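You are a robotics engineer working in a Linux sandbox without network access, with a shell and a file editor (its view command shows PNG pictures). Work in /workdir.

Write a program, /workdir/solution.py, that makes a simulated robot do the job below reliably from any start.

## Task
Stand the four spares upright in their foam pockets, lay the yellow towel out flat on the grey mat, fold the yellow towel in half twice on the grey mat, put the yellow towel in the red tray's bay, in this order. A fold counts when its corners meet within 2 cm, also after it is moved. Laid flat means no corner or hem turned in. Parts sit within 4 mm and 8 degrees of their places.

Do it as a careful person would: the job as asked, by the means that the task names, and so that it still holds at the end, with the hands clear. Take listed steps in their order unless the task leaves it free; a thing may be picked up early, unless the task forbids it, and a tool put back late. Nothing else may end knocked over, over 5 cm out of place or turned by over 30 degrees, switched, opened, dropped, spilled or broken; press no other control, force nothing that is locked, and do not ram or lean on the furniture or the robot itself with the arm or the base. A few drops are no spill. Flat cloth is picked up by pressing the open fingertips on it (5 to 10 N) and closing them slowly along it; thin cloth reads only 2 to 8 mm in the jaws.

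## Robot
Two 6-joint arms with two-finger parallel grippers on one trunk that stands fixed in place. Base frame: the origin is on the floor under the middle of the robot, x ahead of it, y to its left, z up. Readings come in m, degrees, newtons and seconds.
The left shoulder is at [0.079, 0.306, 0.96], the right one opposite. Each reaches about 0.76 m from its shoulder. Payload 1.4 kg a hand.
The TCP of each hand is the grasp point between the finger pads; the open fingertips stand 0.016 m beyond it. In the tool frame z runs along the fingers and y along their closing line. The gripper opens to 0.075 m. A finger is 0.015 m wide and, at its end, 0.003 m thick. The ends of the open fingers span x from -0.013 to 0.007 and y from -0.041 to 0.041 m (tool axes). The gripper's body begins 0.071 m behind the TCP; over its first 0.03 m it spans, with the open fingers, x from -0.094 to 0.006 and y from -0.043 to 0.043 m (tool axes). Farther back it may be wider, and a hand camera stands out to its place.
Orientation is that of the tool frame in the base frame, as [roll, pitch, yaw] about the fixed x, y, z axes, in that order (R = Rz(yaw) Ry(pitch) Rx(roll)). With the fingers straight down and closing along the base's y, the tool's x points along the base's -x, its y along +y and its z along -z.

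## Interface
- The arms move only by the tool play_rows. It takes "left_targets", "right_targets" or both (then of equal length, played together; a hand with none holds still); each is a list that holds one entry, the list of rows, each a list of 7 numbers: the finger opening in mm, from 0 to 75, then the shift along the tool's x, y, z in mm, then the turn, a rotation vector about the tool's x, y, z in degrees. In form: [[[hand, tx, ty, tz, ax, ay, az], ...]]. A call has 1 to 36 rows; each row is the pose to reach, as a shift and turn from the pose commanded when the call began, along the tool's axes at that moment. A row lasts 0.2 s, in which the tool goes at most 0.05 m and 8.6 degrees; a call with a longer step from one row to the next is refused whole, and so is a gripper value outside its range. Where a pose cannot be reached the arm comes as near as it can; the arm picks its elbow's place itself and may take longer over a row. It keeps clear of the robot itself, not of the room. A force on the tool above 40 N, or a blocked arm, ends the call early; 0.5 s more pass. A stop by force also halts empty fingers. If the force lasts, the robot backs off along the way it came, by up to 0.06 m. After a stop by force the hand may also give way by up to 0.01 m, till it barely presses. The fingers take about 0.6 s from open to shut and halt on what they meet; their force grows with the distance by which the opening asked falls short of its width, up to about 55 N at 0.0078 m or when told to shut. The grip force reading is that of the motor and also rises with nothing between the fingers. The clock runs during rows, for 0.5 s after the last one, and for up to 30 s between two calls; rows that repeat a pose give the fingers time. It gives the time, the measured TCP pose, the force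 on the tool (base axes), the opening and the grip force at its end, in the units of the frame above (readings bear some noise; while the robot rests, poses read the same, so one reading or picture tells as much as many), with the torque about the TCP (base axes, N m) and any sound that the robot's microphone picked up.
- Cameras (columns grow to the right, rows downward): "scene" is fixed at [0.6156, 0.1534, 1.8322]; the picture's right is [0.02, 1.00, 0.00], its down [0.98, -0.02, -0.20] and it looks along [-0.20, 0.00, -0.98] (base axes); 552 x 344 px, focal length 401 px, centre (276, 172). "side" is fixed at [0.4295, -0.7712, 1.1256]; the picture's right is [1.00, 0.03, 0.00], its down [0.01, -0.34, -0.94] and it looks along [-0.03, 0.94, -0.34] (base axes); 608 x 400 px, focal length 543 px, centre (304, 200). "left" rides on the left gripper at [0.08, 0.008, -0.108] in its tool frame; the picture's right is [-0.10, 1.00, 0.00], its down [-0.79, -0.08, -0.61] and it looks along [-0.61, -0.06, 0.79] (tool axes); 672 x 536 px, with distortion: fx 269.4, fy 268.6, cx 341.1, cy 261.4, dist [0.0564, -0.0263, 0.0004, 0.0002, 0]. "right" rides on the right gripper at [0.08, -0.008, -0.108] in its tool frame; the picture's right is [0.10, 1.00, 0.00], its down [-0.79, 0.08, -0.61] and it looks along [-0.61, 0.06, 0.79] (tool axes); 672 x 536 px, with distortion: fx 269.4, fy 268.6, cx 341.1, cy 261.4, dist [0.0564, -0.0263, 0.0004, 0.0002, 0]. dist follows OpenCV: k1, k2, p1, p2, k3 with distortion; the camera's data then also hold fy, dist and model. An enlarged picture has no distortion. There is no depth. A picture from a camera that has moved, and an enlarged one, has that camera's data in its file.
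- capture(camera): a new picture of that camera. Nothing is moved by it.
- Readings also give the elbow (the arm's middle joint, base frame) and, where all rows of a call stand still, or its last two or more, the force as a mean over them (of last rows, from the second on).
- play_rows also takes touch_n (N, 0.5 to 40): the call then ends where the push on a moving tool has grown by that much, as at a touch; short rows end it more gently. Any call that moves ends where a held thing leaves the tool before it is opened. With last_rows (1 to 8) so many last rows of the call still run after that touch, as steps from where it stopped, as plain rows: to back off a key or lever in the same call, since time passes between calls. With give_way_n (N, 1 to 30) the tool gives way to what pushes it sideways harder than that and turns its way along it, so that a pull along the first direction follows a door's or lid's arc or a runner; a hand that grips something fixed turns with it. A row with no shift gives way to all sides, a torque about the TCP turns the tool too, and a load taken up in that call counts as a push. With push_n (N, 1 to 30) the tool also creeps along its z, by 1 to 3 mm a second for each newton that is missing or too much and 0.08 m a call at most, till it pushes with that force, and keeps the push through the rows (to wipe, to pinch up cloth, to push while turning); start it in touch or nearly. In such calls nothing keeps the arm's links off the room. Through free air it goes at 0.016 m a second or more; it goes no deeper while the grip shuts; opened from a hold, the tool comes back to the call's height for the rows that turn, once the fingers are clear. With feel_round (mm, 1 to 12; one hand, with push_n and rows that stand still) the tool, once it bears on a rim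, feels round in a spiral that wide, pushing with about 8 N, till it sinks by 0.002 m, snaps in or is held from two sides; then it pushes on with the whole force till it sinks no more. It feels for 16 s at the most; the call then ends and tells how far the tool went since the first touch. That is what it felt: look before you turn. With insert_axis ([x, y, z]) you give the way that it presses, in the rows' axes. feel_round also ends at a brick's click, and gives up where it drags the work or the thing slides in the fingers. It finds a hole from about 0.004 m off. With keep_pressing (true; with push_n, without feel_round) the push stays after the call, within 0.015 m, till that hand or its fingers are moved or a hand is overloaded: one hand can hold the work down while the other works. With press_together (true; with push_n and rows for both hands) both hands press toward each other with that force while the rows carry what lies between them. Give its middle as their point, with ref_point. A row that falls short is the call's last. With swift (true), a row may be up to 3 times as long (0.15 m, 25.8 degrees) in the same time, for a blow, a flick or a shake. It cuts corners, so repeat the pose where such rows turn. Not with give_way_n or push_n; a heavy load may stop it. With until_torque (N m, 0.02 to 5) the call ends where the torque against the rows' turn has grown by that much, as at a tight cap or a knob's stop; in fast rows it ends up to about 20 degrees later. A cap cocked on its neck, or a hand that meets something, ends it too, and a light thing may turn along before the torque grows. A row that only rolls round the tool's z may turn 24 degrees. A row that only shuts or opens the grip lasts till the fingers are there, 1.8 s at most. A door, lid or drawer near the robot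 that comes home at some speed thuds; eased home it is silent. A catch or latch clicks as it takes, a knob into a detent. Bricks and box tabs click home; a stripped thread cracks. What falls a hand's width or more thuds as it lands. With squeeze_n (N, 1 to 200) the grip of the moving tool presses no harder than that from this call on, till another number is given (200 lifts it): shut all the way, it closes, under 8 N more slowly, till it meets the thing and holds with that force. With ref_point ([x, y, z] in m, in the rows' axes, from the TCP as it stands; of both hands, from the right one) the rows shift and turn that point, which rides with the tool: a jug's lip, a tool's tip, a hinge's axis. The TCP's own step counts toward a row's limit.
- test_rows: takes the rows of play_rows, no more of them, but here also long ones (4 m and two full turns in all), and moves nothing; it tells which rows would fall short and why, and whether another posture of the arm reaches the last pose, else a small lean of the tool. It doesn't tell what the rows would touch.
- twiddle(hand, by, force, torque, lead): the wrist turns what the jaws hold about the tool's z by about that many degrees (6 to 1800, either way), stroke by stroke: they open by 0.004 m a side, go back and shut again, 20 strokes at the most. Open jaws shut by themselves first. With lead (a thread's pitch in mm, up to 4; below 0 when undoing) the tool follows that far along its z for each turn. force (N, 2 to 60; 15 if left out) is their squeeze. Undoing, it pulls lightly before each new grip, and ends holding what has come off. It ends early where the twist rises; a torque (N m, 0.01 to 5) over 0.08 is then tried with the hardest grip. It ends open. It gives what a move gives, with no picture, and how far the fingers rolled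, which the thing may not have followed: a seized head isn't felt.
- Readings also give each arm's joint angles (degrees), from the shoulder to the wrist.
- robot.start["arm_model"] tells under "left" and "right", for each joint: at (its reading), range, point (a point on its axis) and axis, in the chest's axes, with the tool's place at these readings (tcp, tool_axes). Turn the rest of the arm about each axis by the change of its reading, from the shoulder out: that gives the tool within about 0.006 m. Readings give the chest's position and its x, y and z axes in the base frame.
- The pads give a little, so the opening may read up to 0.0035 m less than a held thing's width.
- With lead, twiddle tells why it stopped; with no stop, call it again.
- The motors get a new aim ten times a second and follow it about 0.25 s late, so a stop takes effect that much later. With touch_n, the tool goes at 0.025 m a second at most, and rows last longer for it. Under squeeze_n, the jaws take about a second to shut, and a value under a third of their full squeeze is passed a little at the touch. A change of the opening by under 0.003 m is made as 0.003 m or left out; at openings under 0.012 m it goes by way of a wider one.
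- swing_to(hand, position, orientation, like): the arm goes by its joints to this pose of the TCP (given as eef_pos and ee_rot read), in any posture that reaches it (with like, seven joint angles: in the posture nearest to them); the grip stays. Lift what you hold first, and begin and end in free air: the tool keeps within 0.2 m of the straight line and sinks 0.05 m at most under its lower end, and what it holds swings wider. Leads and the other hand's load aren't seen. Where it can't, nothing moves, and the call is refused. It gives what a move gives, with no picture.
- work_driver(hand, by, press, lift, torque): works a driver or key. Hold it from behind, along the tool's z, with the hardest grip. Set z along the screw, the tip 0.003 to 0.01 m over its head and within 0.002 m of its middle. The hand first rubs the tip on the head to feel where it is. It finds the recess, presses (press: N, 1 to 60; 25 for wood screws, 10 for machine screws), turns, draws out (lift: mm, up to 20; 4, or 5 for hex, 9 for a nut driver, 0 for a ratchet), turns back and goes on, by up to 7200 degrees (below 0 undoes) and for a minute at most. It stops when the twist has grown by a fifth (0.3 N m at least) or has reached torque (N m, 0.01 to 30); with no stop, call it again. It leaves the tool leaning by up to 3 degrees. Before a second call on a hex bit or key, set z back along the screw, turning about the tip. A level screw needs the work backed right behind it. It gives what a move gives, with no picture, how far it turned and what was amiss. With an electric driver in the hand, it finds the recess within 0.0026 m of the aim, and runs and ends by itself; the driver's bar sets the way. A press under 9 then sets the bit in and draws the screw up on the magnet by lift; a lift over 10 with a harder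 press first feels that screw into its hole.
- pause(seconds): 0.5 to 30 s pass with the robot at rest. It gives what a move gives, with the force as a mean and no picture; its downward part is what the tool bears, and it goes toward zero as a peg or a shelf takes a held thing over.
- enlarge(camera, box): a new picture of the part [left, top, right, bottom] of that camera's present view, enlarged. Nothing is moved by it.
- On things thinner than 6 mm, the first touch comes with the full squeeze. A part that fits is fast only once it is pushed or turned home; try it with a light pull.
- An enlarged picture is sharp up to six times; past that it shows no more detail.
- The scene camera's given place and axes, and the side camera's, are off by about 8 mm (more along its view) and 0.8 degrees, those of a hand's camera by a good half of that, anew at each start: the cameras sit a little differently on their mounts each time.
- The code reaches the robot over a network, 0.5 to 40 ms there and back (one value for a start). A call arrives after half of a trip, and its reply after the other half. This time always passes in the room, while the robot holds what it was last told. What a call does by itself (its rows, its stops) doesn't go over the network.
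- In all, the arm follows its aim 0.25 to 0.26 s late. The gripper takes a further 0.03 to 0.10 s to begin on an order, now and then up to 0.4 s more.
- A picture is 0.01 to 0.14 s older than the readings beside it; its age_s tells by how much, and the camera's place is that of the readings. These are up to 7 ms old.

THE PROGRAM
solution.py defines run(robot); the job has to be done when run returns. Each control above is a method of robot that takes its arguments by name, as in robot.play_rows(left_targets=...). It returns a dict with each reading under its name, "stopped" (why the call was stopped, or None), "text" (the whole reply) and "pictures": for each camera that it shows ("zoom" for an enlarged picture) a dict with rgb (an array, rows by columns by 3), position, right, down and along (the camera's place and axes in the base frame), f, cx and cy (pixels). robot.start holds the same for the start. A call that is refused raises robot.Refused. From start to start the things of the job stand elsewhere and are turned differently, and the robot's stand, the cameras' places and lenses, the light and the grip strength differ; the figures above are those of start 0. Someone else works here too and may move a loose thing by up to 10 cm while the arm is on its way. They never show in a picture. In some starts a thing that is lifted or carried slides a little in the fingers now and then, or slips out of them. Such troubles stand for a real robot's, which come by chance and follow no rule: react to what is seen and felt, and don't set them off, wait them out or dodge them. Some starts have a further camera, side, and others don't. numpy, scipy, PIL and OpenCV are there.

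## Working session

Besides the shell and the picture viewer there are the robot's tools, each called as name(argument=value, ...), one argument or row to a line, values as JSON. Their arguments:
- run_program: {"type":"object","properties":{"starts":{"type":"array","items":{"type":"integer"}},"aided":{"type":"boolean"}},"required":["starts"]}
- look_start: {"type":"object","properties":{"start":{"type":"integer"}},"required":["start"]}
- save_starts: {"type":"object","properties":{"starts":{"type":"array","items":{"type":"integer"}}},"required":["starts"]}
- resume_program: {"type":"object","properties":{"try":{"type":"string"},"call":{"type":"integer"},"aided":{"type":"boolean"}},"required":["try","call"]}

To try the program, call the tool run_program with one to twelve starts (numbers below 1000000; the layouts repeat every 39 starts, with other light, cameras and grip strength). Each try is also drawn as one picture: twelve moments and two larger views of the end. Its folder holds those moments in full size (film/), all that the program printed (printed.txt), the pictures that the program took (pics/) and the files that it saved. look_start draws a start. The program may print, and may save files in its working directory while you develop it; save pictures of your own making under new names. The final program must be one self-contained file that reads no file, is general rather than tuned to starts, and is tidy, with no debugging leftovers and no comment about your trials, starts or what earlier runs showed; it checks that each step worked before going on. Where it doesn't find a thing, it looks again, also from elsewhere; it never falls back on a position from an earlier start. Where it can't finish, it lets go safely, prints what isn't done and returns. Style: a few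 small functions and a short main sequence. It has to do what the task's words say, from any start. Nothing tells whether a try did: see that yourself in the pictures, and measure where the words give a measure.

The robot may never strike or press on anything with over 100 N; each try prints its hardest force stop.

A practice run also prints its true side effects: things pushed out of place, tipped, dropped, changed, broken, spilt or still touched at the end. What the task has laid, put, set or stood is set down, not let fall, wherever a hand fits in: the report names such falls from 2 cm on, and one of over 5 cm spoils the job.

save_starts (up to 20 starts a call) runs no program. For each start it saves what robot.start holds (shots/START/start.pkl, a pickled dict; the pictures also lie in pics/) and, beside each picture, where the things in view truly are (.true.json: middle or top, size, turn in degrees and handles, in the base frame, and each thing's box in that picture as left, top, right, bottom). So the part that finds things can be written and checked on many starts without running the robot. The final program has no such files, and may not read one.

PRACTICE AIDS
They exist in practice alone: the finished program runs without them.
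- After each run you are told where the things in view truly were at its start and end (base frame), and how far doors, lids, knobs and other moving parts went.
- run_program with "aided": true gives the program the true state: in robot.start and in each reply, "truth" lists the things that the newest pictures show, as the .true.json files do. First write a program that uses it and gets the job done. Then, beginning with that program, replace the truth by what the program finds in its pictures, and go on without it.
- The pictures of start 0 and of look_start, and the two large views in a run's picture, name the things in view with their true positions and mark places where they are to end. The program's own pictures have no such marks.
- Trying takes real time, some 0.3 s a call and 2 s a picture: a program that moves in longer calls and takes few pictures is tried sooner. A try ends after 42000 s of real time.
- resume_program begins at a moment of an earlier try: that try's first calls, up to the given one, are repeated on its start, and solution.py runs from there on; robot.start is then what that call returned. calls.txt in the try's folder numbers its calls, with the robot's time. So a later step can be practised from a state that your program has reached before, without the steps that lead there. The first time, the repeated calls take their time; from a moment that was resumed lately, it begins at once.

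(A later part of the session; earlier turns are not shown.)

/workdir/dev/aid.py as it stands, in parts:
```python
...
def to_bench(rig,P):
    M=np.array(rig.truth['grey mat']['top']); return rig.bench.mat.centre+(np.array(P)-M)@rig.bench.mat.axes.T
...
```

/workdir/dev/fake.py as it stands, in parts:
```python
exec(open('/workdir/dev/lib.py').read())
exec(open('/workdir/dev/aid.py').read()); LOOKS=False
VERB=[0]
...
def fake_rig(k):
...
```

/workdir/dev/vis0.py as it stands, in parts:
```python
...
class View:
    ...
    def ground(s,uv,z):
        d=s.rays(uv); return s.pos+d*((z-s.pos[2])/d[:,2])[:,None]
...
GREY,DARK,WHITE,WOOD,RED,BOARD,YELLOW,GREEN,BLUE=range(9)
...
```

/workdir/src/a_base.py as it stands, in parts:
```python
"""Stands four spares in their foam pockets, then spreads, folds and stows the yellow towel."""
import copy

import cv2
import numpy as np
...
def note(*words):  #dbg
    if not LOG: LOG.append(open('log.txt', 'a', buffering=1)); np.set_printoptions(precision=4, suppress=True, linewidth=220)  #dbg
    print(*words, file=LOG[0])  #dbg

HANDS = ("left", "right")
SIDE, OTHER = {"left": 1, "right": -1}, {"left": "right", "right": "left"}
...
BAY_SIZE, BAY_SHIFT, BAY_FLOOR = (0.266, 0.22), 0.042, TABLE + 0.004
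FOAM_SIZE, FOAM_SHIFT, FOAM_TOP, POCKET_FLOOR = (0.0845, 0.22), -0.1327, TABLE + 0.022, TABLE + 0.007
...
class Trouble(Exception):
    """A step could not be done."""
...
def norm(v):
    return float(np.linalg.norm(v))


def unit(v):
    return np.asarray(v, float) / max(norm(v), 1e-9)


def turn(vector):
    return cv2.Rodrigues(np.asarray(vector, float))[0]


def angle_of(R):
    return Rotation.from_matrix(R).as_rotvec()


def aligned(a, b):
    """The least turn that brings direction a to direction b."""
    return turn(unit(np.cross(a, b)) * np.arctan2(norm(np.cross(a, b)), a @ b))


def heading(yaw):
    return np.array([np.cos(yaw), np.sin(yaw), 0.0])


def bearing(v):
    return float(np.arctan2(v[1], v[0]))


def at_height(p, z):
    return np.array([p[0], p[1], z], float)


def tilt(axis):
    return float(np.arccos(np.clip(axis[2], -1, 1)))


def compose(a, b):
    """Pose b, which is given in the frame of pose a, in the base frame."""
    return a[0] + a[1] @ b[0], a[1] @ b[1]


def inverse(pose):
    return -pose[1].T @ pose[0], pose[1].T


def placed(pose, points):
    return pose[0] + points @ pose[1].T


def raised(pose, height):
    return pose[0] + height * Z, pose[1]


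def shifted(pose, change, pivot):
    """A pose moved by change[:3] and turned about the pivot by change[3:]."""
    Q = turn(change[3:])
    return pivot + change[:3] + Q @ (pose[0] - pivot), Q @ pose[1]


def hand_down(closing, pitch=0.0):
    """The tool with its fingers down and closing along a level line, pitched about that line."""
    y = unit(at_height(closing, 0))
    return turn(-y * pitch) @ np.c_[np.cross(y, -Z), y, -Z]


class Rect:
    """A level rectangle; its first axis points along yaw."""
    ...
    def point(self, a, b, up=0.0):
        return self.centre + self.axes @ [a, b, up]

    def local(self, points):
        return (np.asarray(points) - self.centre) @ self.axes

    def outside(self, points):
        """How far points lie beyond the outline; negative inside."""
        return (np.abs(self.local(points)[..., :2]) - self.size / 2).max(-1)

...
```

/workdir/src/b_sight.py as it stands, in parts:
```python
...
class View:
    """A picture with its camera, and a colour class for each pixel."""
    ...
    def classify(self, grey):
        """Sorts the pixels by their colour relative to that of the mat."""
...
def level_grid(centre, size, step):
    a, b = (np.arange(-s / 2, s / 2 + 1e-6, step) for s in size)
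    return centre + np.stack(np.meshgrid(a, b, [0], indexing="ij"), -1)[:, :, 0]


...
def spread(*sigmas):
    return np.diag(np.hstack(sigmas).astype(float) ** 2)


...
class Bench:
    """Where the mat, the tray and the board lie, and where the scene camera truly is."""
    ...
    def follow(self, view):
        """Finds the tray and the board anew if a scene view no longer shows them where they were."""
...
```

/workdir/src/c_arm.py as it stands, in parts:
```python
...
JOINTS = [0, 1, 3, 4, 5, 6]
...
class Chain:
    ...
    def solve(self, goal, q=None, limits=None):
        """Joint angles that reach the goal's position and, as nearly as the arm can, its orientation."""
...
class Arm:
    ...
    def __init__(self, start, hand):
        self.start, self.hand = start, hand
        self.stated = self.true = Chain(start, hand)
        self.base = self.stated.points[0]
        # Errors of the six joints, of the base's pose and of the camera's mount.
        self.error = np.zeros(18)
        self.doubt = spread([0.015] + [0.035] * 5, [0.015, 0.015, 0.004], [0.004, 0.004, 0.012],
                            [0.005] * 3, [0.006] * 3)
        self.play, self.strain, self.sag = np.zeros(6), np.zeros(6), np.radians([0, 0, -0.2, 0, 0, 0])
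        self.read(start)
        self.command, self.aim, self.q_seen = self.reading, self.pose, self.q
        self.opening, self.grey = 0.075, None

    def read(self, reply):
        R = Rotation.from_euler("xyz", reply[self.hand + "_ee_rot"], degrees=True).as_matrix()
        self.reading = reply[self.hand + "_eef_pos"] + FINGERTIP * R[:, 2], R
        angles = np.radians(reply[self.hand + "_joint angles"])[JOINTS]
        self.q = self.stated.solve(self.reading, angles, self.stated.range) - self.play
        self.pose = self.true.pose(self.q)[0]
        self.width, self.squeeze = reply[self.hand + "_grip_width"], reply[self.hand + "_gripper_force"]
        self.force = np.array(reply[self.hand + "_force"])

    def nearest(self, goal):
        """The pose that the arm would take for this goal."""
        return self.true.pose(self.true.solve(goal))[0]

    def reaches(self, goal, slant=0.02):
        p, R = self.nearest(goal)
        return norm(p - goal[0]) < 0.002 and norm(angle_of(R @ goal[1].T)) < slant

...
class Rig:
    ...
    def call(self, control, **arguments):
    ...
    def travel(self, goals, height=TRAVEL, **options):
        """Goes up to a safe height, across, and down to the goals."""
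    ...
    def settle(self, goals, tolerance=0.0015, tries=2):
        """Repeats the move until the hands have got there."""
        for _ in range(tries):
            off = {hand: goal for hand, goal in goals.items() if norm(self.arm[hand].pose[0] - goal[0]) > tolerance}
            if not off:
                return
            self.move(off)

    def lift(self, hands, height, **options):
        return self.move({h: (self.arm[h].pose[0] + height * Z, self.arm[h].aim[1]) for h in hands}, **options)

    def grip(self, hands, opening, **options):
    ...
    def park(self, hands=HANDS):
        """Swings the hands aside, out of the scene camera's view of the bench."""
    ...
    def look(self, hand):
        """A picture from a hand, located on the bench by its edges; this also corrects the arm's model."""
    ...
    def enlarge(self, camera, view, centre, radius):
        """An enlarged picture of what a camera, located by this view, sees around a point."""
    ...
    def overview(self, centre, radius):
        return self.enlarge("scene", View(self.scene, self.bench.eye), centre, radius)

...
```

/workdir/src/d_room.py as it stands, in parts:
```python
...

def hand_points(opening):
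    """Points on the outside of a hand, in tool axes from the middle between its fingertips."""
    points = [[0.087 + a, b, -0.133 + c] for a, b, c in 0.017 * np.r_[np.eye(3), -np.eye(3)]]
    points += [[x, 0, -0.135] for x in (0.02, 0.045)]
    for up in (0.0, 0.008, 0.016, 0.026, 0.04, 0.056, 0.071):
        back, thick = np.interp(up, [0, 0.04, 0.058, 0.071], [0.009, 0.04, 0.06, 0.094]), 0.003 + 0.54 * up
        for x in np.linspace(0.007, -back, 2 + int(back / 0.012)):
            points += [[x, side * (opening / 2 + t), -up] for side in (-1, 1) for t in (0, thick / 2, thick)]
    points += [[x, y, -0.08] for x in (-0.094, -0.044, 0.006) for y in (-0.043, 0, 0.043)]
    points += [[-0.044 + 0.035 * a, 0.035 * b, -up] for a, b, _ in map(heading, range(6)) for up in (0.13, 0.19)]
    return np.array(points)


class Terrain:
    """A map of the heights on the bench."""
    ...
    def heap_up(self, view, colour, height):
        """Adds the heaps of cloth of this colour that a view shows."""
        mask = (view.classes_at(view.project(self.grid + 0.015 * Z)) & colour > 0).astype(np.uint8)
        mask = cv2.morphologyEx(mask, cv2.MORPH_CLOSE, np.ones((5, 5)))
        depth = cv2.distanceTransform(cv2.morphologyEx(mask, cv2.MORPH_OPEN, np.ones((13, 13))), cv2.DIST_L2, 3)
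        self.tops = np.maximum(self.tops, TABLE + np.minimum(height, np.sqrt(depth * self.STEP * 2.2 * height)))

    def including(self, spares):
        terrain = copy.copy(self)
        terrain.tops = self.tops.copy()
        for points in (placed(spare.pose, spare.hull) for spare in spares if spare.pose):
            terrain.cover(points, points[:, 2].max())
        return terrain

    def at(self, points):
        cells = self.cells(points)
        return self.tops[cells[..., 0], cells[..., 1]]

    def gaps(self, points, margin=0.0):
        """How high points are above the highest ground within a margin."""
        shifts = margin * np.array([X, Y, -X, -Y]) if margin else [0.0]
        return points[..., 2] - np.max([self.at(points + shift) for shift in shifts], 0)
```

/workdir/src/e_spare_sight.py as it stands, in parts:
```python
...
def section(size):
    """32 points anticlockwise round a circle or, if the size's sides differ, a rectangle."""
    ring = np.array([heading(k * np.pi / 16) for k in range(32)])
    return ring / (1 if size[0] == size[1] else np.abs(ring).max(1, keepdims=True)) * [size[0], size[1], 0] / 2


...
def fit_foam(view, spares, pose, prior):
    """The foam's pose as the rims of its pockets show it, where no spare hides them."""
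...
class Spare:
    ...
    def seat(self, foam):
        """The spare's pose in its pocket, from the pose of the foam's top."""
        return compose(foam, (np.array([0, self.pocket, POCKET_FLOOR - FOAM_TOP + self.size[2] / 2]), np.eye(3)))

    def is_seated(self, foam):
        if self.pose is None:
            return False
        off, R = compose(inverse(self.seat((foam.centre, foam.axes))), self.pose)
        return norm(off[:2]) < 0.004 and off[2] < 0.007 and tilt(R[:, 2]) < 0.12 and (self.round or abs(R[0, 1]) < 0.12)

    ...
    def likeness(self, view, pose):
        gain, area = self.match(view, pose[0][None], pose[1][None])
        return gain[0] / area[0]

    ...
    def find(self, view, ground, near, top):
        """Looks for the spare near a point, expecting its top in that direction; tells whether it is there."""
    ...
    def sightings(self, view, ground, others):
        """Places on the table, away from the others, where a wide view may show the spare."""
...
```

```bash
cd /workdir; git init -q 2>/dev/null; mv src/h_towel.py src/j_towel.py; mv src/g_cloth.py src/i_cloth.py; mv src/f_outline.py src/h_outline.py; rm -rf .git
cat > src/f_spare_plans.py <<'E'


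# ---------------------------------------------------------------- planning a spare's move

YAWS = np.array([turn(Z * k * np.pi / 12) for k in range(24)])


def awkwardness(arm, points, turns):
    """How hard poses are for an arm, by their reach, their lean and the roll of the wrist."""
    out = (points - arm.base) * [1, 1, 0]
    reach = np.linalg.norm(out, axis=-1, keepdims=True)
    lean = np.clip(3.7 * (reach - 0.45), 0, 0.8)
    slant = np.linalg.norm(turns[..., 2] - np.sin(lean) * out / reach + np.cos(lean) * Z, axis=-1)
    roll = 1 + (turns[..., 0] * out / reach).sum(-1)
    return slant + 0.15 * roll ** 2 + 4 * (np.abs(reach[..., 0] - 0.36) - 0.1).clip(0)


def grasps(spare):
    """Poses of the fingertips in the spare's frame that come from above, each with the width that it holds."""
    up = spare.pose[1][2]
    for closing in YAWS @ heading(bearing(np.cross(up, Z))) if spare.round else (X, Y, -X, -Y):
        for pitch in np.arange(-16, 16) * np.pi / 16:
            R = hand_down(closing, pitch)
            if abs(closing @ up) < 0.35 and R[:, 2] @ up < -0.55:
                depth = spare.size[2] - 0.027 if abs(pitch) < 0.3 else 0.011
                middle = np.clip(-3 * R[2, 2], -1, 1) * (spare.size[2] / 2 - depth) * Z
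                yield (middle + R @ [0.002, 0, 0.008], R), norm(spare.size * closing)


def spots(rig, spare, ground, hand, handy):
    """Clear level places on the mat and in the bay, with their prices; handy ones are in the right hand's reach."""
    grid = level_grid(rig.bench.mat.centre - 0.1 * Y, (0.39, 0.72), 0.015).reshape(-1, 3)
    tops = ground.at(grid[:, None] + np.vstack([section((size, size)) for size in (0.03, 0.06, 0.09)]))
    grid[:, 2] = tops.min(1)
    reach, passing = (np.linalg.norm((grid - rig.arm[h].base)[:, :2], axis=1) for h in (hand, "right"))
    prices = (np.linalg.norm(grid - spare.pose[0], axis=1) + 4 * (np.abs(reach - 0.36) - 0.06).clip(0)
              + 4 * (0.28 - grid[:, 0]).clip(0) + (passing > 0.47) * (99 if handy else 0.5) + 99 * (passing < 0.22)
              + 99 * (np.ptp(tops, axis=1) > 0.001) + 99 * (grid[:, 2] > BAY_FLOOR + 0.001))
    for _ in range(8):
        best = prices.argmin()
        if prices[best] < 99:
            yield grid[best], prices[best]
        prices[np.linalg.norm(grid - grid[best], axis=1) < 0.04] = 99


class Move:
    """A way for a hand to take a spare, and to put it in its "pocket", "stand" it or "lay" it somewhere else."""

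    def __init__(self, rig, spare, hand, aim):
        self.rig, self.spare, self.hand, self.aim, self.arm = rig, spare, hand, aim, rig.arm[hand]
        self.ground = rig.terrain.including([other for other in rig.spares if other is not spare])
        self.grasp = self.target = self.width = self.opening = None

    def room(self, pose, opening, margin):
        return self.ground.gaps(placed(pose, hand_points(round(opening, 3))), margin).min()

    def holds(self, steady):
        """The best ways to take the spare; with steady, near to how the hand is turned now."""
        ways = []
        for grasp, width in grasps(self.spare):
            pose = compose(self.spare.pose, grasp)
            price = awkwardness(self.arm, *pose) + abs(pose[1][2, 1]) + steady * norm(pose[1] - self.arm.pose[1]) / 2
            if price < 3 and (self.aim != "pocket" or grasp[1][2, 2] < -0.97):
                for play, margin, extra in ((0.02, 0.008, 0), (0.014, 0.004, 0.25), (0.008, 0.002, 0.6)):
                    if self.room(pose, width + play, margin) > 0.001:
                        ways.append((price + extra, grasp, width, width + play))
                        break
        ways.sort(key=lambda way: way[0])
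        return [way for way in ways[:60] if self.arm.reaches(compose(self.spare.pose, way[1]))]

    def targets(self, grasp, places):
        """Poses in which the spare, held like this, could be set down, with their prices."""
        rest = np.eye(3)
        if self.aim == "lay":
            rest = aligned(-at_height(grasp[1][:, 2], 0), Z)
        turns = self.rig.bench.foam.axes @ YAWS[::12 if self.aim == "pocket" and not self.spare.round else 1] @ rest
        for place, price in places:
            centre = place - (self.spare.hull @ rest[2]).min() * Z
            prices = price + awkwardness(self.arm, centre + turns @ grasp[0], turns @ grasp[1])
            prices += 2 * turns[:, :, 2] @ unit(at_height(centre - self.arm.base, 0))
            yield from ((p, (centre, R)) for p, R in zip(prices, turns))

    def choose(self, holds):
        """Settles on the easiest of these holds together with a target; tells whether there is one."""
        places = [(at_height(self.rig.bench.foam.point(0, self.spare.pocket), POCKET_FLOOR), 0)]
        if self.aim != "pocket" and holds:
            places = list(spots(self.rig, self.spare, self.ground, self.hand, self.spare.pose[1][2, 2] > 0.8))
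        ways = [(hold[0] + price, target, hold) for hold in holds for price, target in self.targets(hold[1], places)]
        tries = 0
        for _, target, (_, grasp, width, opening) in sorted(ways, key=lambda way: way[0])[:4000]:
            pose = compose(target, grasp)
            if tries < 120 and self.room(pose, width + 0.008, 0.002 if self.aim == "pocket" else 0.01) > 0.001:
                tries += 1
                if self.arm.reaches(pose):
                    self.grasp, self.target, self.width, self.opening = grasp, target, width, opening
                    note("plan", self.spare.name, self.hand, self.aim, f"price {_:.2f} tries {tries} pick tilt {np.degrees(tilt(-compose(self.spare.pose, grasp)[1][:, 2])):.0f} place tilt {np.degrees(tilt(-pose[1][:, 2])):.0f} open {opening - width:.3f}", target[0])  #dbg
                    return True
        return False

    def route(self):
        """Poses that carry the spare low over the bench, round what stands high, to just above its target."""
        chain, start, end = self.arm.true, self.arm.pose[0], raised(compose(self.target, self.grasp), 0.03)
        shares = np.linspace(0, 1, int(norm(end[0] - start) / 0.04) + 3)[1:]
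        turns = [chain.pose(self.arm.q + share * (chain.solve(end) - self.arm.q))[0][1] for share in shares]
        body = np.vstack([hand_points(round(self.width, 3)), placed(inverse(self.grasp), self.spare.hull)])
        routes = []
        for bend in np.linspace(-0.6, 0.6, 13):
            line = at_height(end[0] - start, 0)
            points = start + np.outer(shares, end[0] - start) + np.outer(np.sin(np.pi * shares), np.cross(line, Z) * bend)
            lifts = (0.015 - self.ground.gaps(points[:, None] + body @ np.transpose(turns, (0, 2, 1)), 0.015).min(1)).clip(0)
            points[:, 2] += ndimage.maximum_filter1d(lifts, 3)
            risk = (np.abs(np.linalg.norm((points - self.arm.base)[:, :2], axis=1) - 0.38) - 0.14).clip(0)
            risk += (self.ground.table.outside(points) + 0.05).clip(0)
            routes.append((points[:, 2].mean() + 2 * risk.mean() + 0.02 * abs(bend), list(zip(points, turns))))
        route = min(routes, key=lambda pair: pair[0])[1]
        return [(at_height(start, max(start[2], route[0][0][2])), self.arm.pose[1])] + route


def plan_move(rig, spare, near=None):
    """The move that takes the spare furthest on its way to its pocket, if there is one; near is a hand above it."""
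    hands = sorted(HANDS, key=lambda hand: norm(rig.arm[hand].base - spare.pose[0]))
    aims = ("stand",) if spare.pose[1][2, 2] > 0.8 else ("stand", "lay")
    for aim, hand in [("pocket", "right")] + [(aim, hand) for aim in aims for hand in hands]:
        move = Move(rig, spare, hand, aim)
        if move.choose(move.holds(steady=hand == near)):
            return move
    raise Trouble(f"the {spare.name} cannot be taken where it lies")
E
cat > src/g_spare_moves.py <<'E'


# ---------------------------------------------------------------- moving the spares

def locate(rig, spare, wide):
    """Finds a spare in its pocket or elsewhere, from a wide scene view and close ones; tells whether it did."""
    board, others = rig.bench.board, [s.pose[0] for s in rig.spares if s is not spare and s.pose]
    for near in spare.sightings(wide, rig.terrain, others):
        off_board = near - board.point(np.clip(board.local(near)[0], -0.1, 0.1), 0)
        if spare.find(rig.overview(near, 0.07), rig.terrain, near, unit(Z + unit(at_height(off_board, 0)))):
            return True
    return False


def locate_from_hands(rig, spare):
    """Looks for a spare with the hands' cameras, from a few places above the bench."""
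    others = [s.pose[0] for s in rig.spares if s.pose]
    for hand, ahead, aside in (("left", 0.3, 0.1), ("left", 0.3, -0.15), ("right", 0.3, 0.15), ("right", 0.3, -0.1)):
        rig.park([OTHER[hand]])
        rig.travel({hand: (at_height(rig.arm[hand].base + [ahead, aside, 0], 1.0), hand_down(Y))})
        view = rig.look(hand)
        for near in spare.sightings(view, rig.terrain, others):
            if spare.find(view, rig.terrain, near, Z):
                return


def survey(rig):
    """Maps the bench and finds the spares; returns those that are not in their pockets."""
    rig.park()
    bench, wide = rig.bench, rig.overview(rig.bench.mat.centre, 0.4)
    bench.follow(wide)
    close, foam = rig.overview(bench.foam.centre, 0.13), (bench.foam.centre, bench.foam.axes)
    rig.terrain = Terrain(bench, rig.spares)
    for spare in rig.spares:
        seat, spare.pose = spare.seat(foam), None
        if spare.likeness(close, seat) > 0.2:
            spare.find(close, rig.terrain, seat[0], Z)
    (centre, R), share = fit_foam(close, rig.spares, foam, spread(0.003, 0.003, 1e-4, 1e-4, 1e-4, 0.01))
    note("survey foam", ((centre - foam[0]) * 1000).round(1), round(share, 2))  #dbg
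    if share > 0.25:
        bench.foam = Rect(centre, bearing(R[:, 0]), FOAM_SIZE)
    rig.terrain = Terrain(bench, rig.spares)
    rig.terrain.heap_up(wide, YELLOW, 0.075)
    rig.terrain.heap_up(wide, NAVY, 0.14)
    for spare in rig.spares:
        if not spare.pose and not locate(rig, spare, wide):
            locate_from_hands(rig, spare)
    tell(rig, "survey")  #dbg
    return [spare for spare in rig.spares if not spare.is_seated(bench.foam)]


def close_look(rig, hand, centre, radius=0.055):
    return rig.enlarge(hand, rig.look(hand), centre, radius)


def way_up(pose, height):
    """The pose of a hand that is drawn back by this much, upward between the planes of its fingers."""
    closing = pose[1][:, 1]
    return pose[0] + height * unit(Z - closing[2] * closing), pose[1]


def approach(rig, spare):
    """Brings a hand above the spare and looks at it until the plan holds; returns the move."""
    move = plan_move(rig, spare)
    for _ in range(4):
        hand, aimed = move.hand, compose(spare.pose, move.grasp)
        rig.park([OTHER[hand]])
        rig.arm[hand].opening = move.opening
        rig.travel({hand: way_up(aimed, 0.05)}, height=None)
        if not spare.find(close_look(rig, hand, spare.pose[0]), rig.terrain, spare.pose[0], spare.pose[1][:, 2]):
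            break
        tell(rig, "approach", spare)  #dbg
        move = plan_move(rig, spare, near=hand)
        goal = compose(spare.pose, move.grasp)
        if move.hand == hand and norm(goal[0] - aimed[0]) < 0.015 and norm(goal[1] - aimed[1]) < 0.6:
            return move
    raise Trouble(f"the {spare.name} is not where it was seen")


def holds_spare(arm):
    return arm.opening == 0 and arm.width > 0.02


def look_at_hold(move, radius=0.055):
    """Measures how the spare sits in the fingers, where it may have slid or swung; returns the view."""
    arm, spare = move.arm, move.spare
    if not holds_spare(arm):
        raise Trouble(f"the {spare.name} is not in the fingers")
    view = close_look(move.rig, move.hand, compose(arm.pose, inverse(move.grasp))[0], radius)
    expected, pad, best = compose(arm.pose, inverse(move.grasp)), placed(arm.pose, -0.008 * Z), (0.0, None)
    for swing, slide in [(0, 0)] + [(a, b) for a in (0, 0.3, -0.3, 0.7, -0.7) for b in (0.0, 0.007)][1:]:
        pose, score = spare.fit(view, shifted(expected, np.r_[-slide * Z, swing * arm.pose[1][:, 1]], pad), [0.06] * 3)
        best = max(best, (score, pose), key=lambda pair: pair[0])
        if score > 1.5:
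            break
    spare.pose = best[1] if best[0] > 0.9 else expected
    move.grasp, move.width = compose(inverse(spare.pose), arm.pose), arm.width
    note("   hold", round(best[0], 2), (arm.pose[1].T @ (spare.pose[0] - expected[0]) * 1000).round(1), np.degrees(arm.pose[1].T @ angle_of(spare.pose[1] @ expected[1].T)).round(1), arm.width); tell(move.rig, "hold", spare)  #dbg
    return view


def pick_up(move):
    rig, hand, goal = move.rig, move.hand, compose(move.spare.pose, move.grasp)
    rig.move({hand: [way_up(goal, 0.025), goal]}, step=0.015, opening=move.opening)
    rig.settle({hand: goal}, 0.002, 1)
    if norm(move.arm.pose[0] - goal[0]) > 0.007:
        raise Trouble(f"the fingers did not get round the {move.spare.name}")
    rig.grip([hand], 0.0, squeeze_n=move.spare.squeeze)
    move.grasp = compose(inverse(move.spare.pose), move.arm.pose)
    move.grasp[0][:] -= move.grasp[1][:, 1] * (move.grasp[1][:, 1] @ move.grasp[0])
    if LOOKS: look_at_hold(move)  #dbg
    rig.lift([hand], 0.022, step=0.012)
    look_at_hold(move)


def bring(move):
    """Carries the spare to above a target that suits the way it is held."""
    if not move.choose([(0, move.grasp, move.width, move.opening)]):
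        raise Trouble(f"there is no place for the {move.spare.name} as it is held")
    move.rig.move({move.hand: move.route()}, step=0.042)


def release(move, play):
    """Opens the fingers, draws them up, and looks how the spare has come to rest."""
    rig, hand, spare = move.rig, move.hand, move.spare
    spare.pose = compose(move.arm.pose, inverse(move.grasp))
    rig.grip([hand], min(0.075, move.arm.width + play))
    rig.withdraw(hand, 0.05)
    spare.find(close_look(rig, hand, spare.pose[0]), rig.terrain, spare.pose[0], spare.pose[1][:, 2])
    tell(rig, "released", spare)  #dbg


def set_down(move):
    bring(move)
    look_at_hold(move)
    goal = compose(move.target, move.grasp)
    move.rig.move({move.hand: [raised(goal, 0.008), raised(goal, -0.002)]}, step=0.008)
    move.rig.settle({move.hand: raised(goal, -0.002)}, 0.004, 1)
    release(move, 0.014)


def insert(move):
    """Lines the spare up with its pocket by sight, lowers it, and feels it in if it rests on the rim."""
    rig, hand, arm, spare = move.rig, move.hand, move.arm, move.spare
    bring(move)
    foam, depth = (rig.bench.foam.centre, rig.bench.foam.axes), FOAM_TOP - POCKET_FLOOR
    spin = foam[1].T @ move.target[1]
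    for height in (0.012, 0.004, 0.003, None):
        view = look_at_hold(move, 0.075)
        seen, share = fit_foam(view, rig.spares, foam, spread(0.002, 0.002, 0.001, 0.003, 0.003, 0.005))
        centre, R = spare.seat(seen)
        goal = compose((centre, R @ spin), move.grasp)
        off = placed(spare.pose, -spare.size[2] / 2 * Z) - at_height(centre, FOAM_TOP)
        note("   line", round(share, 2), "foam", ((seen[0] - foam[0]) * 1000).round(1), "off", (off * 1000).round(1), "rot", np.degrees(angle_of(spare.pose[1] @ (R @ spin).T)).round(1))  #dbg
        if height is None or height < 0.004 and norm(off[:2]) < 0.0007:
            break
        rig.move({hand: raised(goal, depth + height)}, step=0.008)
    rig.move({hand: raised(goal, -0.002)}, step=0.003)
    note("INSERT direct", spare.name, ((arm.pose[0] - goal[0]) * 1000).round(1), (off * 1000).round(1))  #dbg
    if arm.pose[0][2] > goal[0][2] + depth / 2:
        if LOOKS: look_at_hold(move, 0.075)  #dbg
        rig.feel_in(hand)
        note("INSERT felt", spare.name, ((arm.pose[0] - goal[0]) * 1000).round(1), rig.last["text"].replace("\n", " | ")[:600])  #dbg
    if LOOKS: look_at_hold(move, 0.075)  #dbg
    release(move, 0.009)


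def seat_spare(rig, spare):
    """Moves the spare, from one hand to the other and upright as needed, until it stands in its pocket."""
    for _ in range(5):
        move = approach(rig, spare)
        try:
            pick_up(move)
            (insert if move.aim == "pocket" else set_down)(move)
        except Trouble:
            abandon(move)
            raise
        if not spare.pose or spare.is_seated(rig.bench.foam):
            return


def abandon(move):
    """Sets a spare that is still held down on what lies under it, and takes the hand away."""
    rig, arm = move.rig, move.arm
    if holds_spare(arm):
        points = placed(compose(arm.pose, inverse(move.grasp)), move.spare.hull)
        rig.lift([move.hand], -move.ground.gaps(points).min(), step=0.008)
    rig.grip([move.hand], min(0.075, max(arm.width + 0.01, move.width)))
    rig.withdraw(move.hand, 0.05)


def stand_spares(rig):
    """Stands every spare in its pocket; tells whether they all are."""
    failures = {spare: 0 for spare in rig.spares}
    for _ in range(20):
        loose = survey(rig)
        if not loose:
            return True
        spare = min(loose, key=lambda s: (s.pose is None, failures[s]))
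        failures[spare] += 1
        try:
            if spare.pose:
                seat_spare(rig, spare)
        except Trouble as trouble:
            print("Trying again:", trouble)
            note("TROUBLE", rig.t, trouble)  #dbg
        if rig.t > LIMIT: break  #dbg
    return not survey(rig)
E
python3 - <<'E'
def sub(f,a,b,n=1):
    s=open(f).read(); assert s.count(a)>=1,(f,a); open(f,'w').write(s.replace(a,b,n))
sub('/workdir/src/d_room.py','def hand_points(opening):','@functools.cache\ndef hand_points(opening):')
sub('/workdir/src/a_base.py','import copy\n','import copy\nimport functools\n')
E
grep -n "def travel" -A10 src/c_arm.py; grep -rn "swing_to" -B3 -A6 dev/mot.py | head -60; grep -h "swing\|e=" runs/006_start0/log.txt runs/006_start0/printed.txt 2>/dev/null | head
```

```text
252:    def travel(self, goals, height=TRAVEL, **options):
253-        """Goes up to a safe height, across, and down to the goals."""
254-        ways = {}
255-        for hand, (p, R) in goals.items():
256-            here, turned = self.arm[hand].pose
257-            ways[hand] = [(at_height(here, max(here[2], height)), turned), (at_height(p, max(p[2], height)), R), (p, R)]
258-        legs = [k for k in range(3) if k == 1 or any(
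259-            norm(way[k][0] - (way[1][0] if k else self.arm[hand].pose[0])) > 0.005 for hand, way in ways.items())]
260-        return self.move({hand: [way[k] for k in legs] for hand, way in ways.items()}, 0.045, swing=True, **options)
261-
262-    def settle(self, goals, tolerance=0.0015, tries=2):
```

```bash
cd /workdir; ls -la src; grep -n "functools" src/*.py; sed -n 245,300p src/c_arm.py; grep -rn "swing_to" --include=*.py . | head; ls runs/006_start0; cat runs/006_start0/printed.txt | head -20
```

```text
total 104
drwxr-xr-x 2 agent agent  4096 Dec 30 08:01 .
drwxr-xr-x 9 agent agent  4096 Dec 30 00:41 ..
-rw-r--r-- 1 agent agent  3368 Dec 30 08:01 a_base.py
-rw-r--r-- 1 agent agent 10928 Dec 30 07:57 b_sight.py
-rw-r--r-- 1 agent agent 19589 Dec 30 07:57 c_arm.py
-rw-r--r-- 1 agent agent  3211 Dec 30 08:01 d_room.py
-rw-r--r-- 1 agent agent 10166 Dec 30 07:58 e_spare_sight.py
-rw-r--r-- 1 agent agent  7787 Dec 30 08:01 f_spare_plans.py
-rw-r--r-- 1 agent agent  9621 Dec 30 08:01 g_spare_moves.py
-rw-r--r-- 1 agent agent  3875 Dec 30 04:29 h_outline.py
-rw-r--r-- 1 agent agent  6888 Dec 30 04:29 i_cloth.py
-rw-r--r-- 1 agent agent 11272 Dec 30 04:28 j_towel.py
src/a_base.py:3:import functools
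src/d_room.py:5:@functools.cache
                    if swing:
                        p = around(self.arm[hand].base, a[0], b[0], share)
                    paths[hand].append(chain.solve((p, chain.pose(q)[0][1]), q, chain.range))
        for hand in ways if opening is not None else ():
            self.arm[hand].opening = opening
        return self.play({hand: path[1:] for hand, path in paths.items()}, **options)

    def travel(self, goals, height=TRAVEL, **options):
        """Goes up to a safe height, across, and down to the goals."""
        ways = {}
        for hand, (p, R) in goals.items():
            here, turned = self.arm[hand].pose
            ways[hand] = [(at_height(here, max(here[2], height)), turned), (at_height(p, max(p[2], height)), R), (p, R)]
        legs = [k for k in range(3) if k == 1 or any(
            norm(way[k][0] - (way[1][0] if k else self.arm[hand].pose[0])) > 0.005 for hand, way in ways.items())]
        return self.move({hand: [way[k] for k in legs] for hand, way in ways.items()}, 0.045, swing=True, **options)

    def settle(self, goals, tolerance=0.0015, tries=2):
        """Repeats the move until the hands have got there."""
        for _ in range(tries):
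            off = {hand: goal for hand, goal in goals.items() if norm(self.arm[hand].pose[0] - goal[0]) > tolerance}
            if not off:
                return
            self.move(off)

    def lift(self, hands, height, **options):
        return self.move({h: (self.arm[h].pose[0] + height * Z, self.arm[h].aim[1]) for h in hands}, **options)

    def grip(self, hands, opening, **options):
        targets = {hand + "_targets": [[[opening * 1000] + [0.0] * 6]] for hand in hands}
        reply = self.call("play_rows", **targets, **options)
        for hand in hands:
            arm = self.arm[hand]
            arm.opening = opening
            if reply["stopped"]:
                arm.command, arm.strain = arm.reading, np.zeros(6)
        note("   grip", reply["t"], [(self.arm[h].width, self.arm[h].squeeze) for h in hands], reply["stopped"])  #dbg

    def park(self, hands=HANDS):
        """Swings the hands aside, out of the scene camera's view of the bench."""
        ways = {}
        for hand in hands:
            out = heading({"left": 1.33, "right": -0.26}[hand])
            goal = at_height(self.arm[hand].base + 0.22 * out, 0.98)
            if norm(self.arm[hand].pose[0] - goal) > 0.02:
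                ways[hand] = goal, hand_down(np.cross(Z, out))
        if ways:
            self.travel(ways)

    def look(self, hand):
        """A picture from a hand, located on the bench by its edges; this also corrects the arm's model."""
        arm = self.arm[hand]
        picture = self.call("capture", camera=hand)["pictures"][hand]
        drift = min(1.0, np.abs(arm.q - arm.q_seen).max() / 0.5)
        arm.doubt, arm.q_seen = arm.doubt + drift * spread([0.004] * 6, [0.001] * 3, [0] * 9), arm.q
        pose, slopes = arm.camera(picture)
./runs/006_start2/solution.py:13:        b.last=robot.swing_to(hand=h,position=p,orientation=[180,0,180]); b.cmd[h]=(np.array(p),DOWN.copy()); rec('swing'); print(b.last['text'][:200])
./runs/006_start5/solution.py:13:        b.last=robot.swing_to(hand=h,position=p,orientation=[180,0,180]); b.cmd[h]=(np.array(p),DOWN.copy()); rec('swing'); print(b.last['text'][:200])
./runs/006_start9/solution.py:13:        b.last=robot.swing_to(hand=h,position=p,orientation=[180,0,180]); b.cmd[h]=(np.array(p),DOWN.copy()); rec('swing'); print(b.last['text'][:200])
./runs/006_start17/solution.py:13:        b.last=robot.swing_to(hand=h,position=p,orientation=[180,0,180]); b.cmd[h]=(np.array(p),DOWN.copy()); rec('swing'); print(b.last['text'][:200])
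./runs/006_start7/solution.py:13:        b.last=robot.swing_to(hand=h,position=p,orientation=[180,0,180]); b.cmd[h]=(np.array(p),DOWN.copy()); rec('swing'); print(b.last['text'][:200])
./runs/006_start0/solution.py:13:        b.last=robot.swing_to(hand=h,position=p,orientation=[180,0,180]); b.cmd[h]=(np.array(p),DOWN.copy()); rec('swing'); print(b.last['text'][:200])
./runs/006_start3/solution.py:13:        b.last=robot.swing_to(hand=h,position=p,orientation=[180,0,180]); b.cmd[h]=(np.array(p),DOWN.copy()); rec('swing'); print(b.last['text'][:200])
./runs/006_start1/solution.py:13:        b.last=robot.swing_to(hand=h,position=p,orientation=[180,0,180]); b.cmd[h]=(np.array(p),DOWN.copy()); rec('swing'); print(b.last['text'][:200])
./runs/006_start4/solution.py:13:        b.last=robot.swing_to(hand=h,position=p,orientation=[180,0,180]); b.cmd[h]=(np.array(p),DOWN.copy()); rec('swing'); print(b.last['text'][:200])
./runs/006_start8/solution.py:13:        b.last=robot.swing_to(hand=h,position=p,orientation=[180,0,180]); b.cmd[h]=(np.array(p),DOWN.copy()); rec('swing'); print(b.last['text'][:200])
calls.txt
film
film.png
log.pkl
pics
printed.txt
solution.py
t: 0.8
left_eef_pos: [0.3235, 0.363, 0.9071]
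left_ee_rot: [179.8, -1.4, 178.2]
left_force: [0.8, 1.2, -0.3]
left_wrist_torque: [0.05, 0.08, -0.09]
left_grip_width: 0.075
left_gripper_force: 0.1
left_j
t: 1.9
left_eef_pos: [0.331, 0.3626, 0.9047]
left_ee_rot: [179.5, 0.4, 179.6]
left_force: [0.3, 0.7, 0.7]
left_wrist_torque: [0.0, 0.04, -0.02]
left_grip_width: 0.075
left_gripper_force: 0.1
left_join
124.44520568847656
```

```bash
cd /workdir; python3 - <<'E'
def sub(f,a,b,n=1):
    s=open(f).read(); assert s.count(a)>=1,(f,a); open(f,'w').write(s.replace(a,b,n))
f='src/c_arm.py'
sub(f,'''    def grip(self, hands, opening, **options):''','''    def feel_in(self, hand):
        """Feels round for the hole on whose rim a held thing rests, and pushes the thing down into it."""
        arm = self.arm[hand]
        self.call("play_rows", **{hand + "_targets": [[[0.0] * 7] * 2]}, push_n=FEEL[0], feel_round=FEEL[1],
                  insert_axis=(-arm.pose[1][2]).tolist())
        arm.command, arm.strain, arm.adrift = arm.reading, np.zeros(6), True

    def withdraw(self, hand, height):
        """Lifts a hand clear and, if its command is no longer known, gives it a new one."""
        arm = self.arm[hand]
        self.lift([hand], height, step=0.02)
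        if arm.adrift:
            p, R = arm.command = raised(arm.reading, 0.01)
            self.call("swing_to", hand=hand, position=(p - FINGERTIP * R[:, 2]).tolist(), like=arm.angles,
                      orientation=Rotation.from_matrix(R).as_euler("xyz", degrees=True).tolist())
            arm.adrift = False

    def grip(self, hands, opening, **options):''')
sub(f,"self.opening, self.grey = 0.075, None","self.opening, self.grey, self.adrift = 0.075, None, False")
sub(f,'''        angles = np.radians(reply[self.hand + "_joint angles"])[JOINTS]
        self.q = self.stated.solve(self.reading, angles, self.stated.range) - self.play''','''        self.angles = [float(angle) for angle in reply[self.hand + "_joint angles"]]
        self.q = self.stated.solve(self.reading, np.radians(self.angles)[JOINTS], self.stated.range) - self.play''')
sub('src/g_spare_moves.py',"rig.travel({hand: way_up(aimed, 0.05)}, height=None)","rig.travel({hand: way_up(aimed, 0.05)})")
open('dev/aid.py','a').write('''LIMIT=600; FEEL=[10,3]
TN={'crimp box':'crimp box','flux jar':'flux jar','solder reel':'small solder reel','capacitor':'white run capacitor'}
def tell(rig,tag,spare=None):
    for s in [spare] if spare else rig.spares:
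        t=getattr(rig,'truth',{}).get(TN[s.name]); line=f"{tag} {s.name} t={rig.t} "
        if s.pose: line+=f"at {s.pose[0].round(3)} tilt {np.degrees(tilt(s.pose[1][:,2])):.1f} seat {((s.pose[0]-s.seat((rig.bench.foam.centre,rig.bench.foam.axes))[0])*1000).round(1)} {s.is_seated(rig.bench.foam)}"
        else: line+='NOT FOUND'
        if t and 'grey mat' in rig.truth:
            c=to_bench(rig,t['centre']); line+=f" | true tilt {t['tilt']} foot {t['foot_top_z'][0]}"
            line+=f" err {((s.pose[0]+s.pose[1][:,2]*(.003 if s.name=='capacitor' else 0)-c)*1000).round(1)}" if s.pose else f" at {c}"
        note('SPARE',line)
''')
E
cat > dev/t21.py <<'E'
exec(open('/workdir/dev/fake.py').read())
def note(*a):
    if a[0]=='plan': LAST[0]=' '.join(str(x) for x in a[2:])
LAST=['']
def setup(k,rng=None):
    rig=fake_rig(k); B=rig.bench; rig.terrain=Terrain(B,rig.spares); pic=rig.robot.start['pictures']['scene']; b=Bench(pic)
    v=View(pic,(b.eye[0]+B.mat.centre-b.mat.centre,b.eye[1])).classify(b.grey); rig.terrain.heap_up(v,YELLOW,.075); rig.terrain.heap_up(v,NAVY,.14)
    for s in rig.spares:
        t=rig.T.get(TN[s.name])
        if not t: continue
        c=np.array(t['centre']); away=unit(at_height(c-B.board.point(np.clip(B.board.local(c)[0],-.1,.1),0),0))
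        R=turn(np.cross(Z,away)*np.radians(t['tilt']))@turn(Z*np.radians(t['yaw']+90)); s.pose=(c-R[:,2]*(.003 if s.name=='capacitor' else 0),R)
    return rig
def chain(rig,s):
    out=[]
    for i in range(4):
        t0=time.time()
        try: m=plan_move(rig,s)
        except Trouble as e: out.append(f'FAIL {time.time()-t0:.1f}s'); return out
        a=m.arm; p=raised(compose(s.pose,m.grasp),.022); a.q=a.true.solve(p); a.pose=a.true.pose(a.q)[0]; r=m.route()
        miss=max(norm(a.nearest(g)[0]-g[0]) for g in r); top=max(g[0][2] for g in r)-compose(m.target,m.grasp)[0][2]
        out.append(f'{LAST[0]} {time.time()-t0:.1f}s up {top:.3f} miss {miss:.3f}'); s.pose=m.target
        if m.aim=='pocket': break
    return out
if __name__=='__main__':
  for k in map(int,sys.argv[1:]):
    rig=setup(k); print('==',k,rig.bench.mat.centre[:2])
    for s in rig.spares:
        if s.pose: h=f"{s.name[:5]} {s.pose[0][:2].round(2)} T{np.degrees(tilt(s.pose[1][:,2])):.0f}"; print(h,'\n      '.join(chain(rig,s)))
E
python3 dev/t21.py 0 3 9 13 21 22
```

```text
== 0 [0.54  0.185]
crimp [0.46 0.55] T16 left stand price 0.33 tries 1 pick tilt 9 place tilt 11 open 0.020 [0.345 0.07  0.751] 0.2s up 0.061 miss 0.000
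      right pocket price 0.08 tries 1 pick tilt 0 place tilt 0 open 0.020 [ 0.3823 -0.173   0.758 ] 0.1s up 0.040 miss 0.000
flux  [0.62 0.39] T16 left stand price 0.76 tries 1 pick tilt 16 place tilt 23 open 0.020 [0.345  0.07   0.7517] 1.0s up 0.030 miss 0.000
      right pocket price 0.08 tries 1 pick tilt 0 place tilt 0 open 0.020 [ 0.3823 -0.115   0.7587] 0.2s up 0.040 miss 0.000
solde [0.34 0.43] T0 left stand price 0.00 tries 1 pick tilt 0 place tilt 0 open 0.020 [0.345 0.07  0.752] 1.1s up 0.056 miss 0.000
      right pocket price 0.08 tries 1 pick tilt 0 place tilt 0 open 0.020 [ 0.3823 -0.061   0.759 ] 0.2s up 0.048 miss 0.000
capac [0.38 0.52] T0 left stand price 0.00 tries 1 pick tilt 0 place tilt 0 open 0.020 [0.345 0.07  0.76 ] 1.1s up 0.031 miss 0.000
      right pocket price 0.08 tries 1 pick tilt 0 place tilt 0 open 0.020 [ 0.3823 -0.227   0.767 ] 0.2s up 0.049 miss 0.000
== 3 [0.49  0.135]
crimp [0.3  0.38] T0 left stand price 0.05 tries 1 pick tilt 0 place tilt 0 open 0.020 [0.295 0.095 0.751] 0.2s up 0.031 miss 0.000
      right pocket price 0.03 tries 1 pick tilt 0 place tilt 0 open 0.020 [ 0.3323 -0.223   0.758 ] 0.1s up 0.040 miss 0.000
flux  [0.55 0.4 ] T0 left stand price 0.18 tries 1 pick tilt 11 place tilt 11 open 0.020 [0.31   0.095  0.7517] 1.2s up 0.051 miss 0.000
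      right pocket price 0.08 tries 1 pick tilt 0 place tilt 0 open 0.020 [ 0.3323 -0.165   0.7587] 0.2s up 0.040 miss 0.000
solde [0.54 0.47] T0 left stand price 0.45 tries 1 pick tilt 0 place tilt 0 open 0.020 [0.31  0.095 0.752] 1.0s up 0.031 miss 0.000
      right pocket price 0.08 tries 1 pick tilt 0 place tilt 0 open 0.020 [ 0.3323 -0.111   0.759 ] 0.2s up 0.048 miss 0.000
capac [0.49 0.34] T90 left lay price 0.13 tries 1 pick tilt 0 place tilt 0 open 0.020 [0.325 0.05  0.75 ] 0.8s up 0.041 miss 0.000
      left stand price 0.78 tries 3 pick tilt 45 place tilt 45 open 0.020 [0.295 0.08  0.76 ] 0.1s up 0.030 miss 0.000
      right pocket price 0.00 tries 1 pick tilt 0 place tilt 0 open 0.020 [ 0.3323 -0.277   0.767 ] 0.2s up 0.051 miss 0.000
== 9 [0.39  0.135]
crimp [0.49 0.37] T0 left stand price 0.00 tries 1 pick tilt 0 place tilt 0 open 0.020 [0.375 0.035 0.751] 0.3s up 0.031 miss 0.000
      left stand price 0.00 tries 1 pick tilt 0 place tilt 0 open 0.020 [0.375 0.035 0.751] 0.1s up 0.030 miss 0.000
      left stand price 0.00 tries 1 pick tilt 0 place tilt 0 open 0.020 [0.375 0.035 0.751] 0.1s up 0.030 miss 0.000
      left stand price 0.00 tries 1 pick tilt 0 place tilt 0 open 0.020 [0.375 0.035 0.751] 0.2s up 0.030 miss 0.000
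flux  [0.34 0.46] T0 left stand price 0.00 tries 1 pick tilt 0 place tilt 0 open 0.020 [0.3    0.02   0.7517] 1.2s up 0.080 miss 0.000
      left stand price 0.00 tries 1 pick tilt 0 place tilt 0 open 0.020 [0.3    0.02   0.7517] 0.5s up 0.030 miss 0.000
      left stand price 0.00 tries 1 pick tilt 0 place tilt 0 open 0.020 [0.3    0.02   0.7517] 0.4s up 0.030 miss 0.000
      left stand price 0.00 tries 1 pick tilt 0 place tilt 0 open 0.020 [0.3    0.02   0.7517] 0.4s up 0.030 miss 0.000
solde [0.25 0.47] T0 left stand price 0.03 tries 1 pick tilt 0 place tilt 0 open 0.020 [ 0.42  -0.01   0.752] 1.0s up 0.031 miss 0.000
      right stand price 0.04 tries 1 pick tilt 0 place tilt 0 open 0.020 [ 0.405 -0.025  0.752] 0.5s up 0.030 miss 0.000
      right stand price 0.00 tries 1 pick tilt 0 place tilt 0 open 0.020 [ 0.405 -0.025  0.752] 0.5s up 0.030 miss 0.000
      right stand price 0.00 tries 1 pick tilt 0 place tilt 0 open 0.020 [ 0.405 -0.025  0.752] 0.5s up 0.030 miss 0.000
capac [0.37 0.39] T0 left stand price 0.20 tries 31 pick tilt 11 place tilt 11 open 0.020 [ 0.33  -0.13   0.764] 1.2s up 0.045 miss 0.000
      right stand price 0.00 tries 1 pick tilt 0 place tilt 0 open 0.020 [ 0.33  -0.13   0.764] 0.5s up 0.030 miss 0.000
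      right stand price 0.00 tries 1 pick tilt 0 place tilt 0 open 0.020 [ 0.33  -0.13   0.764] 0.5s up 0.030 miss 0.000
      right stand price 0.00 tries 1 pick tilt 0 place tilt 0 open 0.020 [ 0.33  -0.13   0.764] 0.5s up 0.030 miss 0.000
== 13 [0.54  0.085]
crimp [0.6  0.29] T18 left stand price 0.67 tries 1 pick tilt 8 place tilt 23 open 0.020 [0.36  0.06  0.751] 0.4s up 0.030 miss 0.000
      right pocket price 0.09 tries 1 pick tilt 0 place tilt 0 open 0.020 [ 0.3823 -0.273   0.758 ] 0.1s up 0.039 miss 0.000
flux  [0.35 0.32] T0 left stand price 0.00 tries 1 pick tilt 0 place tilt 0 open 0.020 [0.36   0.06   0.7517] 0.6s up 0.031 miss 0.000
      right pocket price 0.09 tries 1 pick tilt 0 place tilt 0 open 0.020 [ 0.3823 -0.215   0.7587] 0.2s up 0.040 miss 0.000
solde [0.36 0.38] T0 left stand price 0.00 tries 1 pick tilt 0 place tilt 0 open 0.020 [0.36  0.06  0.752] 1.2s up 0.031 miss 0.000
      right pocket price 0.09 tries 1 pick tilt 0 place tilt 0 open 0.020 [ 0.3823 -0.161   0.759 ] 0.2s up 0.048 miss 0.000
capac [0.48 0.47] T90 left lay price 0.27 tries 1 pick tilt 0 place tilt 0 open 0.020 [0.36  0.015 0.75 ] 0.8s up 0.033 miss 0.000
      left stand price 0.78 tries 6 pick tilt 45 place tilt 45 open 0.020 [0.36  0.015 0.76 ] 0.2s up 0.030 miss 0.000
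      right pocket price 0.00 tries 1 pick tilt 0 place tilt 0 open 0.020 [ 0.3823 -0.327   0.767 ] 0.2s up 0.048 miss 0.000
== 21 [0.49  0.185]
crimp [0.57 0.43] T0 left stand price 0.39 tries 1 pick tilt 11 place tilt 11 open 0.020 [0.325 0.085 0.751] 0.4s up 0.058 miss 0.000
      right pocket price 0.08 tries 1 pick tilt 0 place tilt 0 open 0.020 [ 0.3323 -0.173   0.758 ] 0.1s up 0.040 miss 0.000
flux  [0.41 0.4 ] T0 left stand price 0.00 tries 1 pick tilt 0 place tilt 0 open 0.020 [0.295  0.1    0.7517] 1.2s up 0.031 miss 0.000
      right pocket price 0.05 tries 1 pick tilt 0 place tilt 0 open 0.020 [ 0.3323 -0.115   0.7587] 0.2s up 0.040 miss 0.000
solde [0.32 0.45] T0 left stand price 0.00 tries 1 pick tilt 0 place tilt 0 open 0.020 [0.295 0.1   0.752] 1.2s up 0.031 miss 0.000
      right pocket price 0.05 tries 1 pick tilt 0 place tilt 0 open 0.020 [ 0.3323 -0.061   0.759 ] 0.2s up 0.048 miss 0.000
capac [0.52 0.57] T90 left lay price 1.13 tries 1 pick tilt 11 place tilt 11 open 0.014 [0.295  0.1    0.7498] 0.5s up 0.043 miss 0.000
      left lay price 0.00 tries 1 pick tilt 0 place tilt 0 open 0.020 [0.295  0.1    0.7498] 0.6s up 0.030 miss 0.000
      left lay price 0.00 tries 1 pick tilt 0 place tilt 0 open 0.020 [0.295  0.1    0.7498] 0.4s up 0.030 miss 0.000
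      left lay price 0.00 tries 1 pick tilt 0 place tilt 0 open 0.020 [0.295  0.1    0.7498] 0.4s up 0.030 miss 0.000
== 22 [0.49  0.135]
crimp [0.48 0.36] T0 left stand price 0.00 tries 1 pick tilt 0 place tilt 0 open 0.020 [0.31  0.095 0.751] 0.3s up 0.033 miss 0.000
      right pocket price 0.08 tries 1 pick tilt 0 place tilt 0 open 0.020 [ 0.3323 -0.223   0.758 ] 0.1s up 0.040 miss 0.000
flux  [0.62 0.38] T17 left stand price 0.64 tries 1 pick tilt 18 place tilt 34 open 0.020 [0.325  0.08   0.7517] 1.1s up 0.063 miss 0.000
      right pocket price 0.05 tries 1 pick tilt 0 place tilt 0 open 0.020 [ 0.3323 -0.165   0.7587] 0.2s up 0.040 miss 0.000
solde [0.29 0.52] T90 left stand price 0.67 tries 1 pick tilt 34 place tilt 56 open 0.020 [0.295 0.095 0.752] 0.3s up 0.092 miss 0.000
      right pocket price 0.03 tries 1 pick tilt 0 place tilt 0 open 0.020 [ 0.3323 -0.111   0.759 ] 0.2s up 0.048 miss 0.000
capac [0.35 0.4 ] T0 left stand price 0.00 tries 1 pick tilt 0 place tilt 0 open 0.020 [0.31  0.095 0.76 ] 1.3s up 0.031 miss 0.000
      right pocket price 0.08 tries 1 pick tilt 0 place tilt 0 open 0.020 [ 0.3323 -0.277   0.767 ] 0.2s up 0.050 miss 0.000
```

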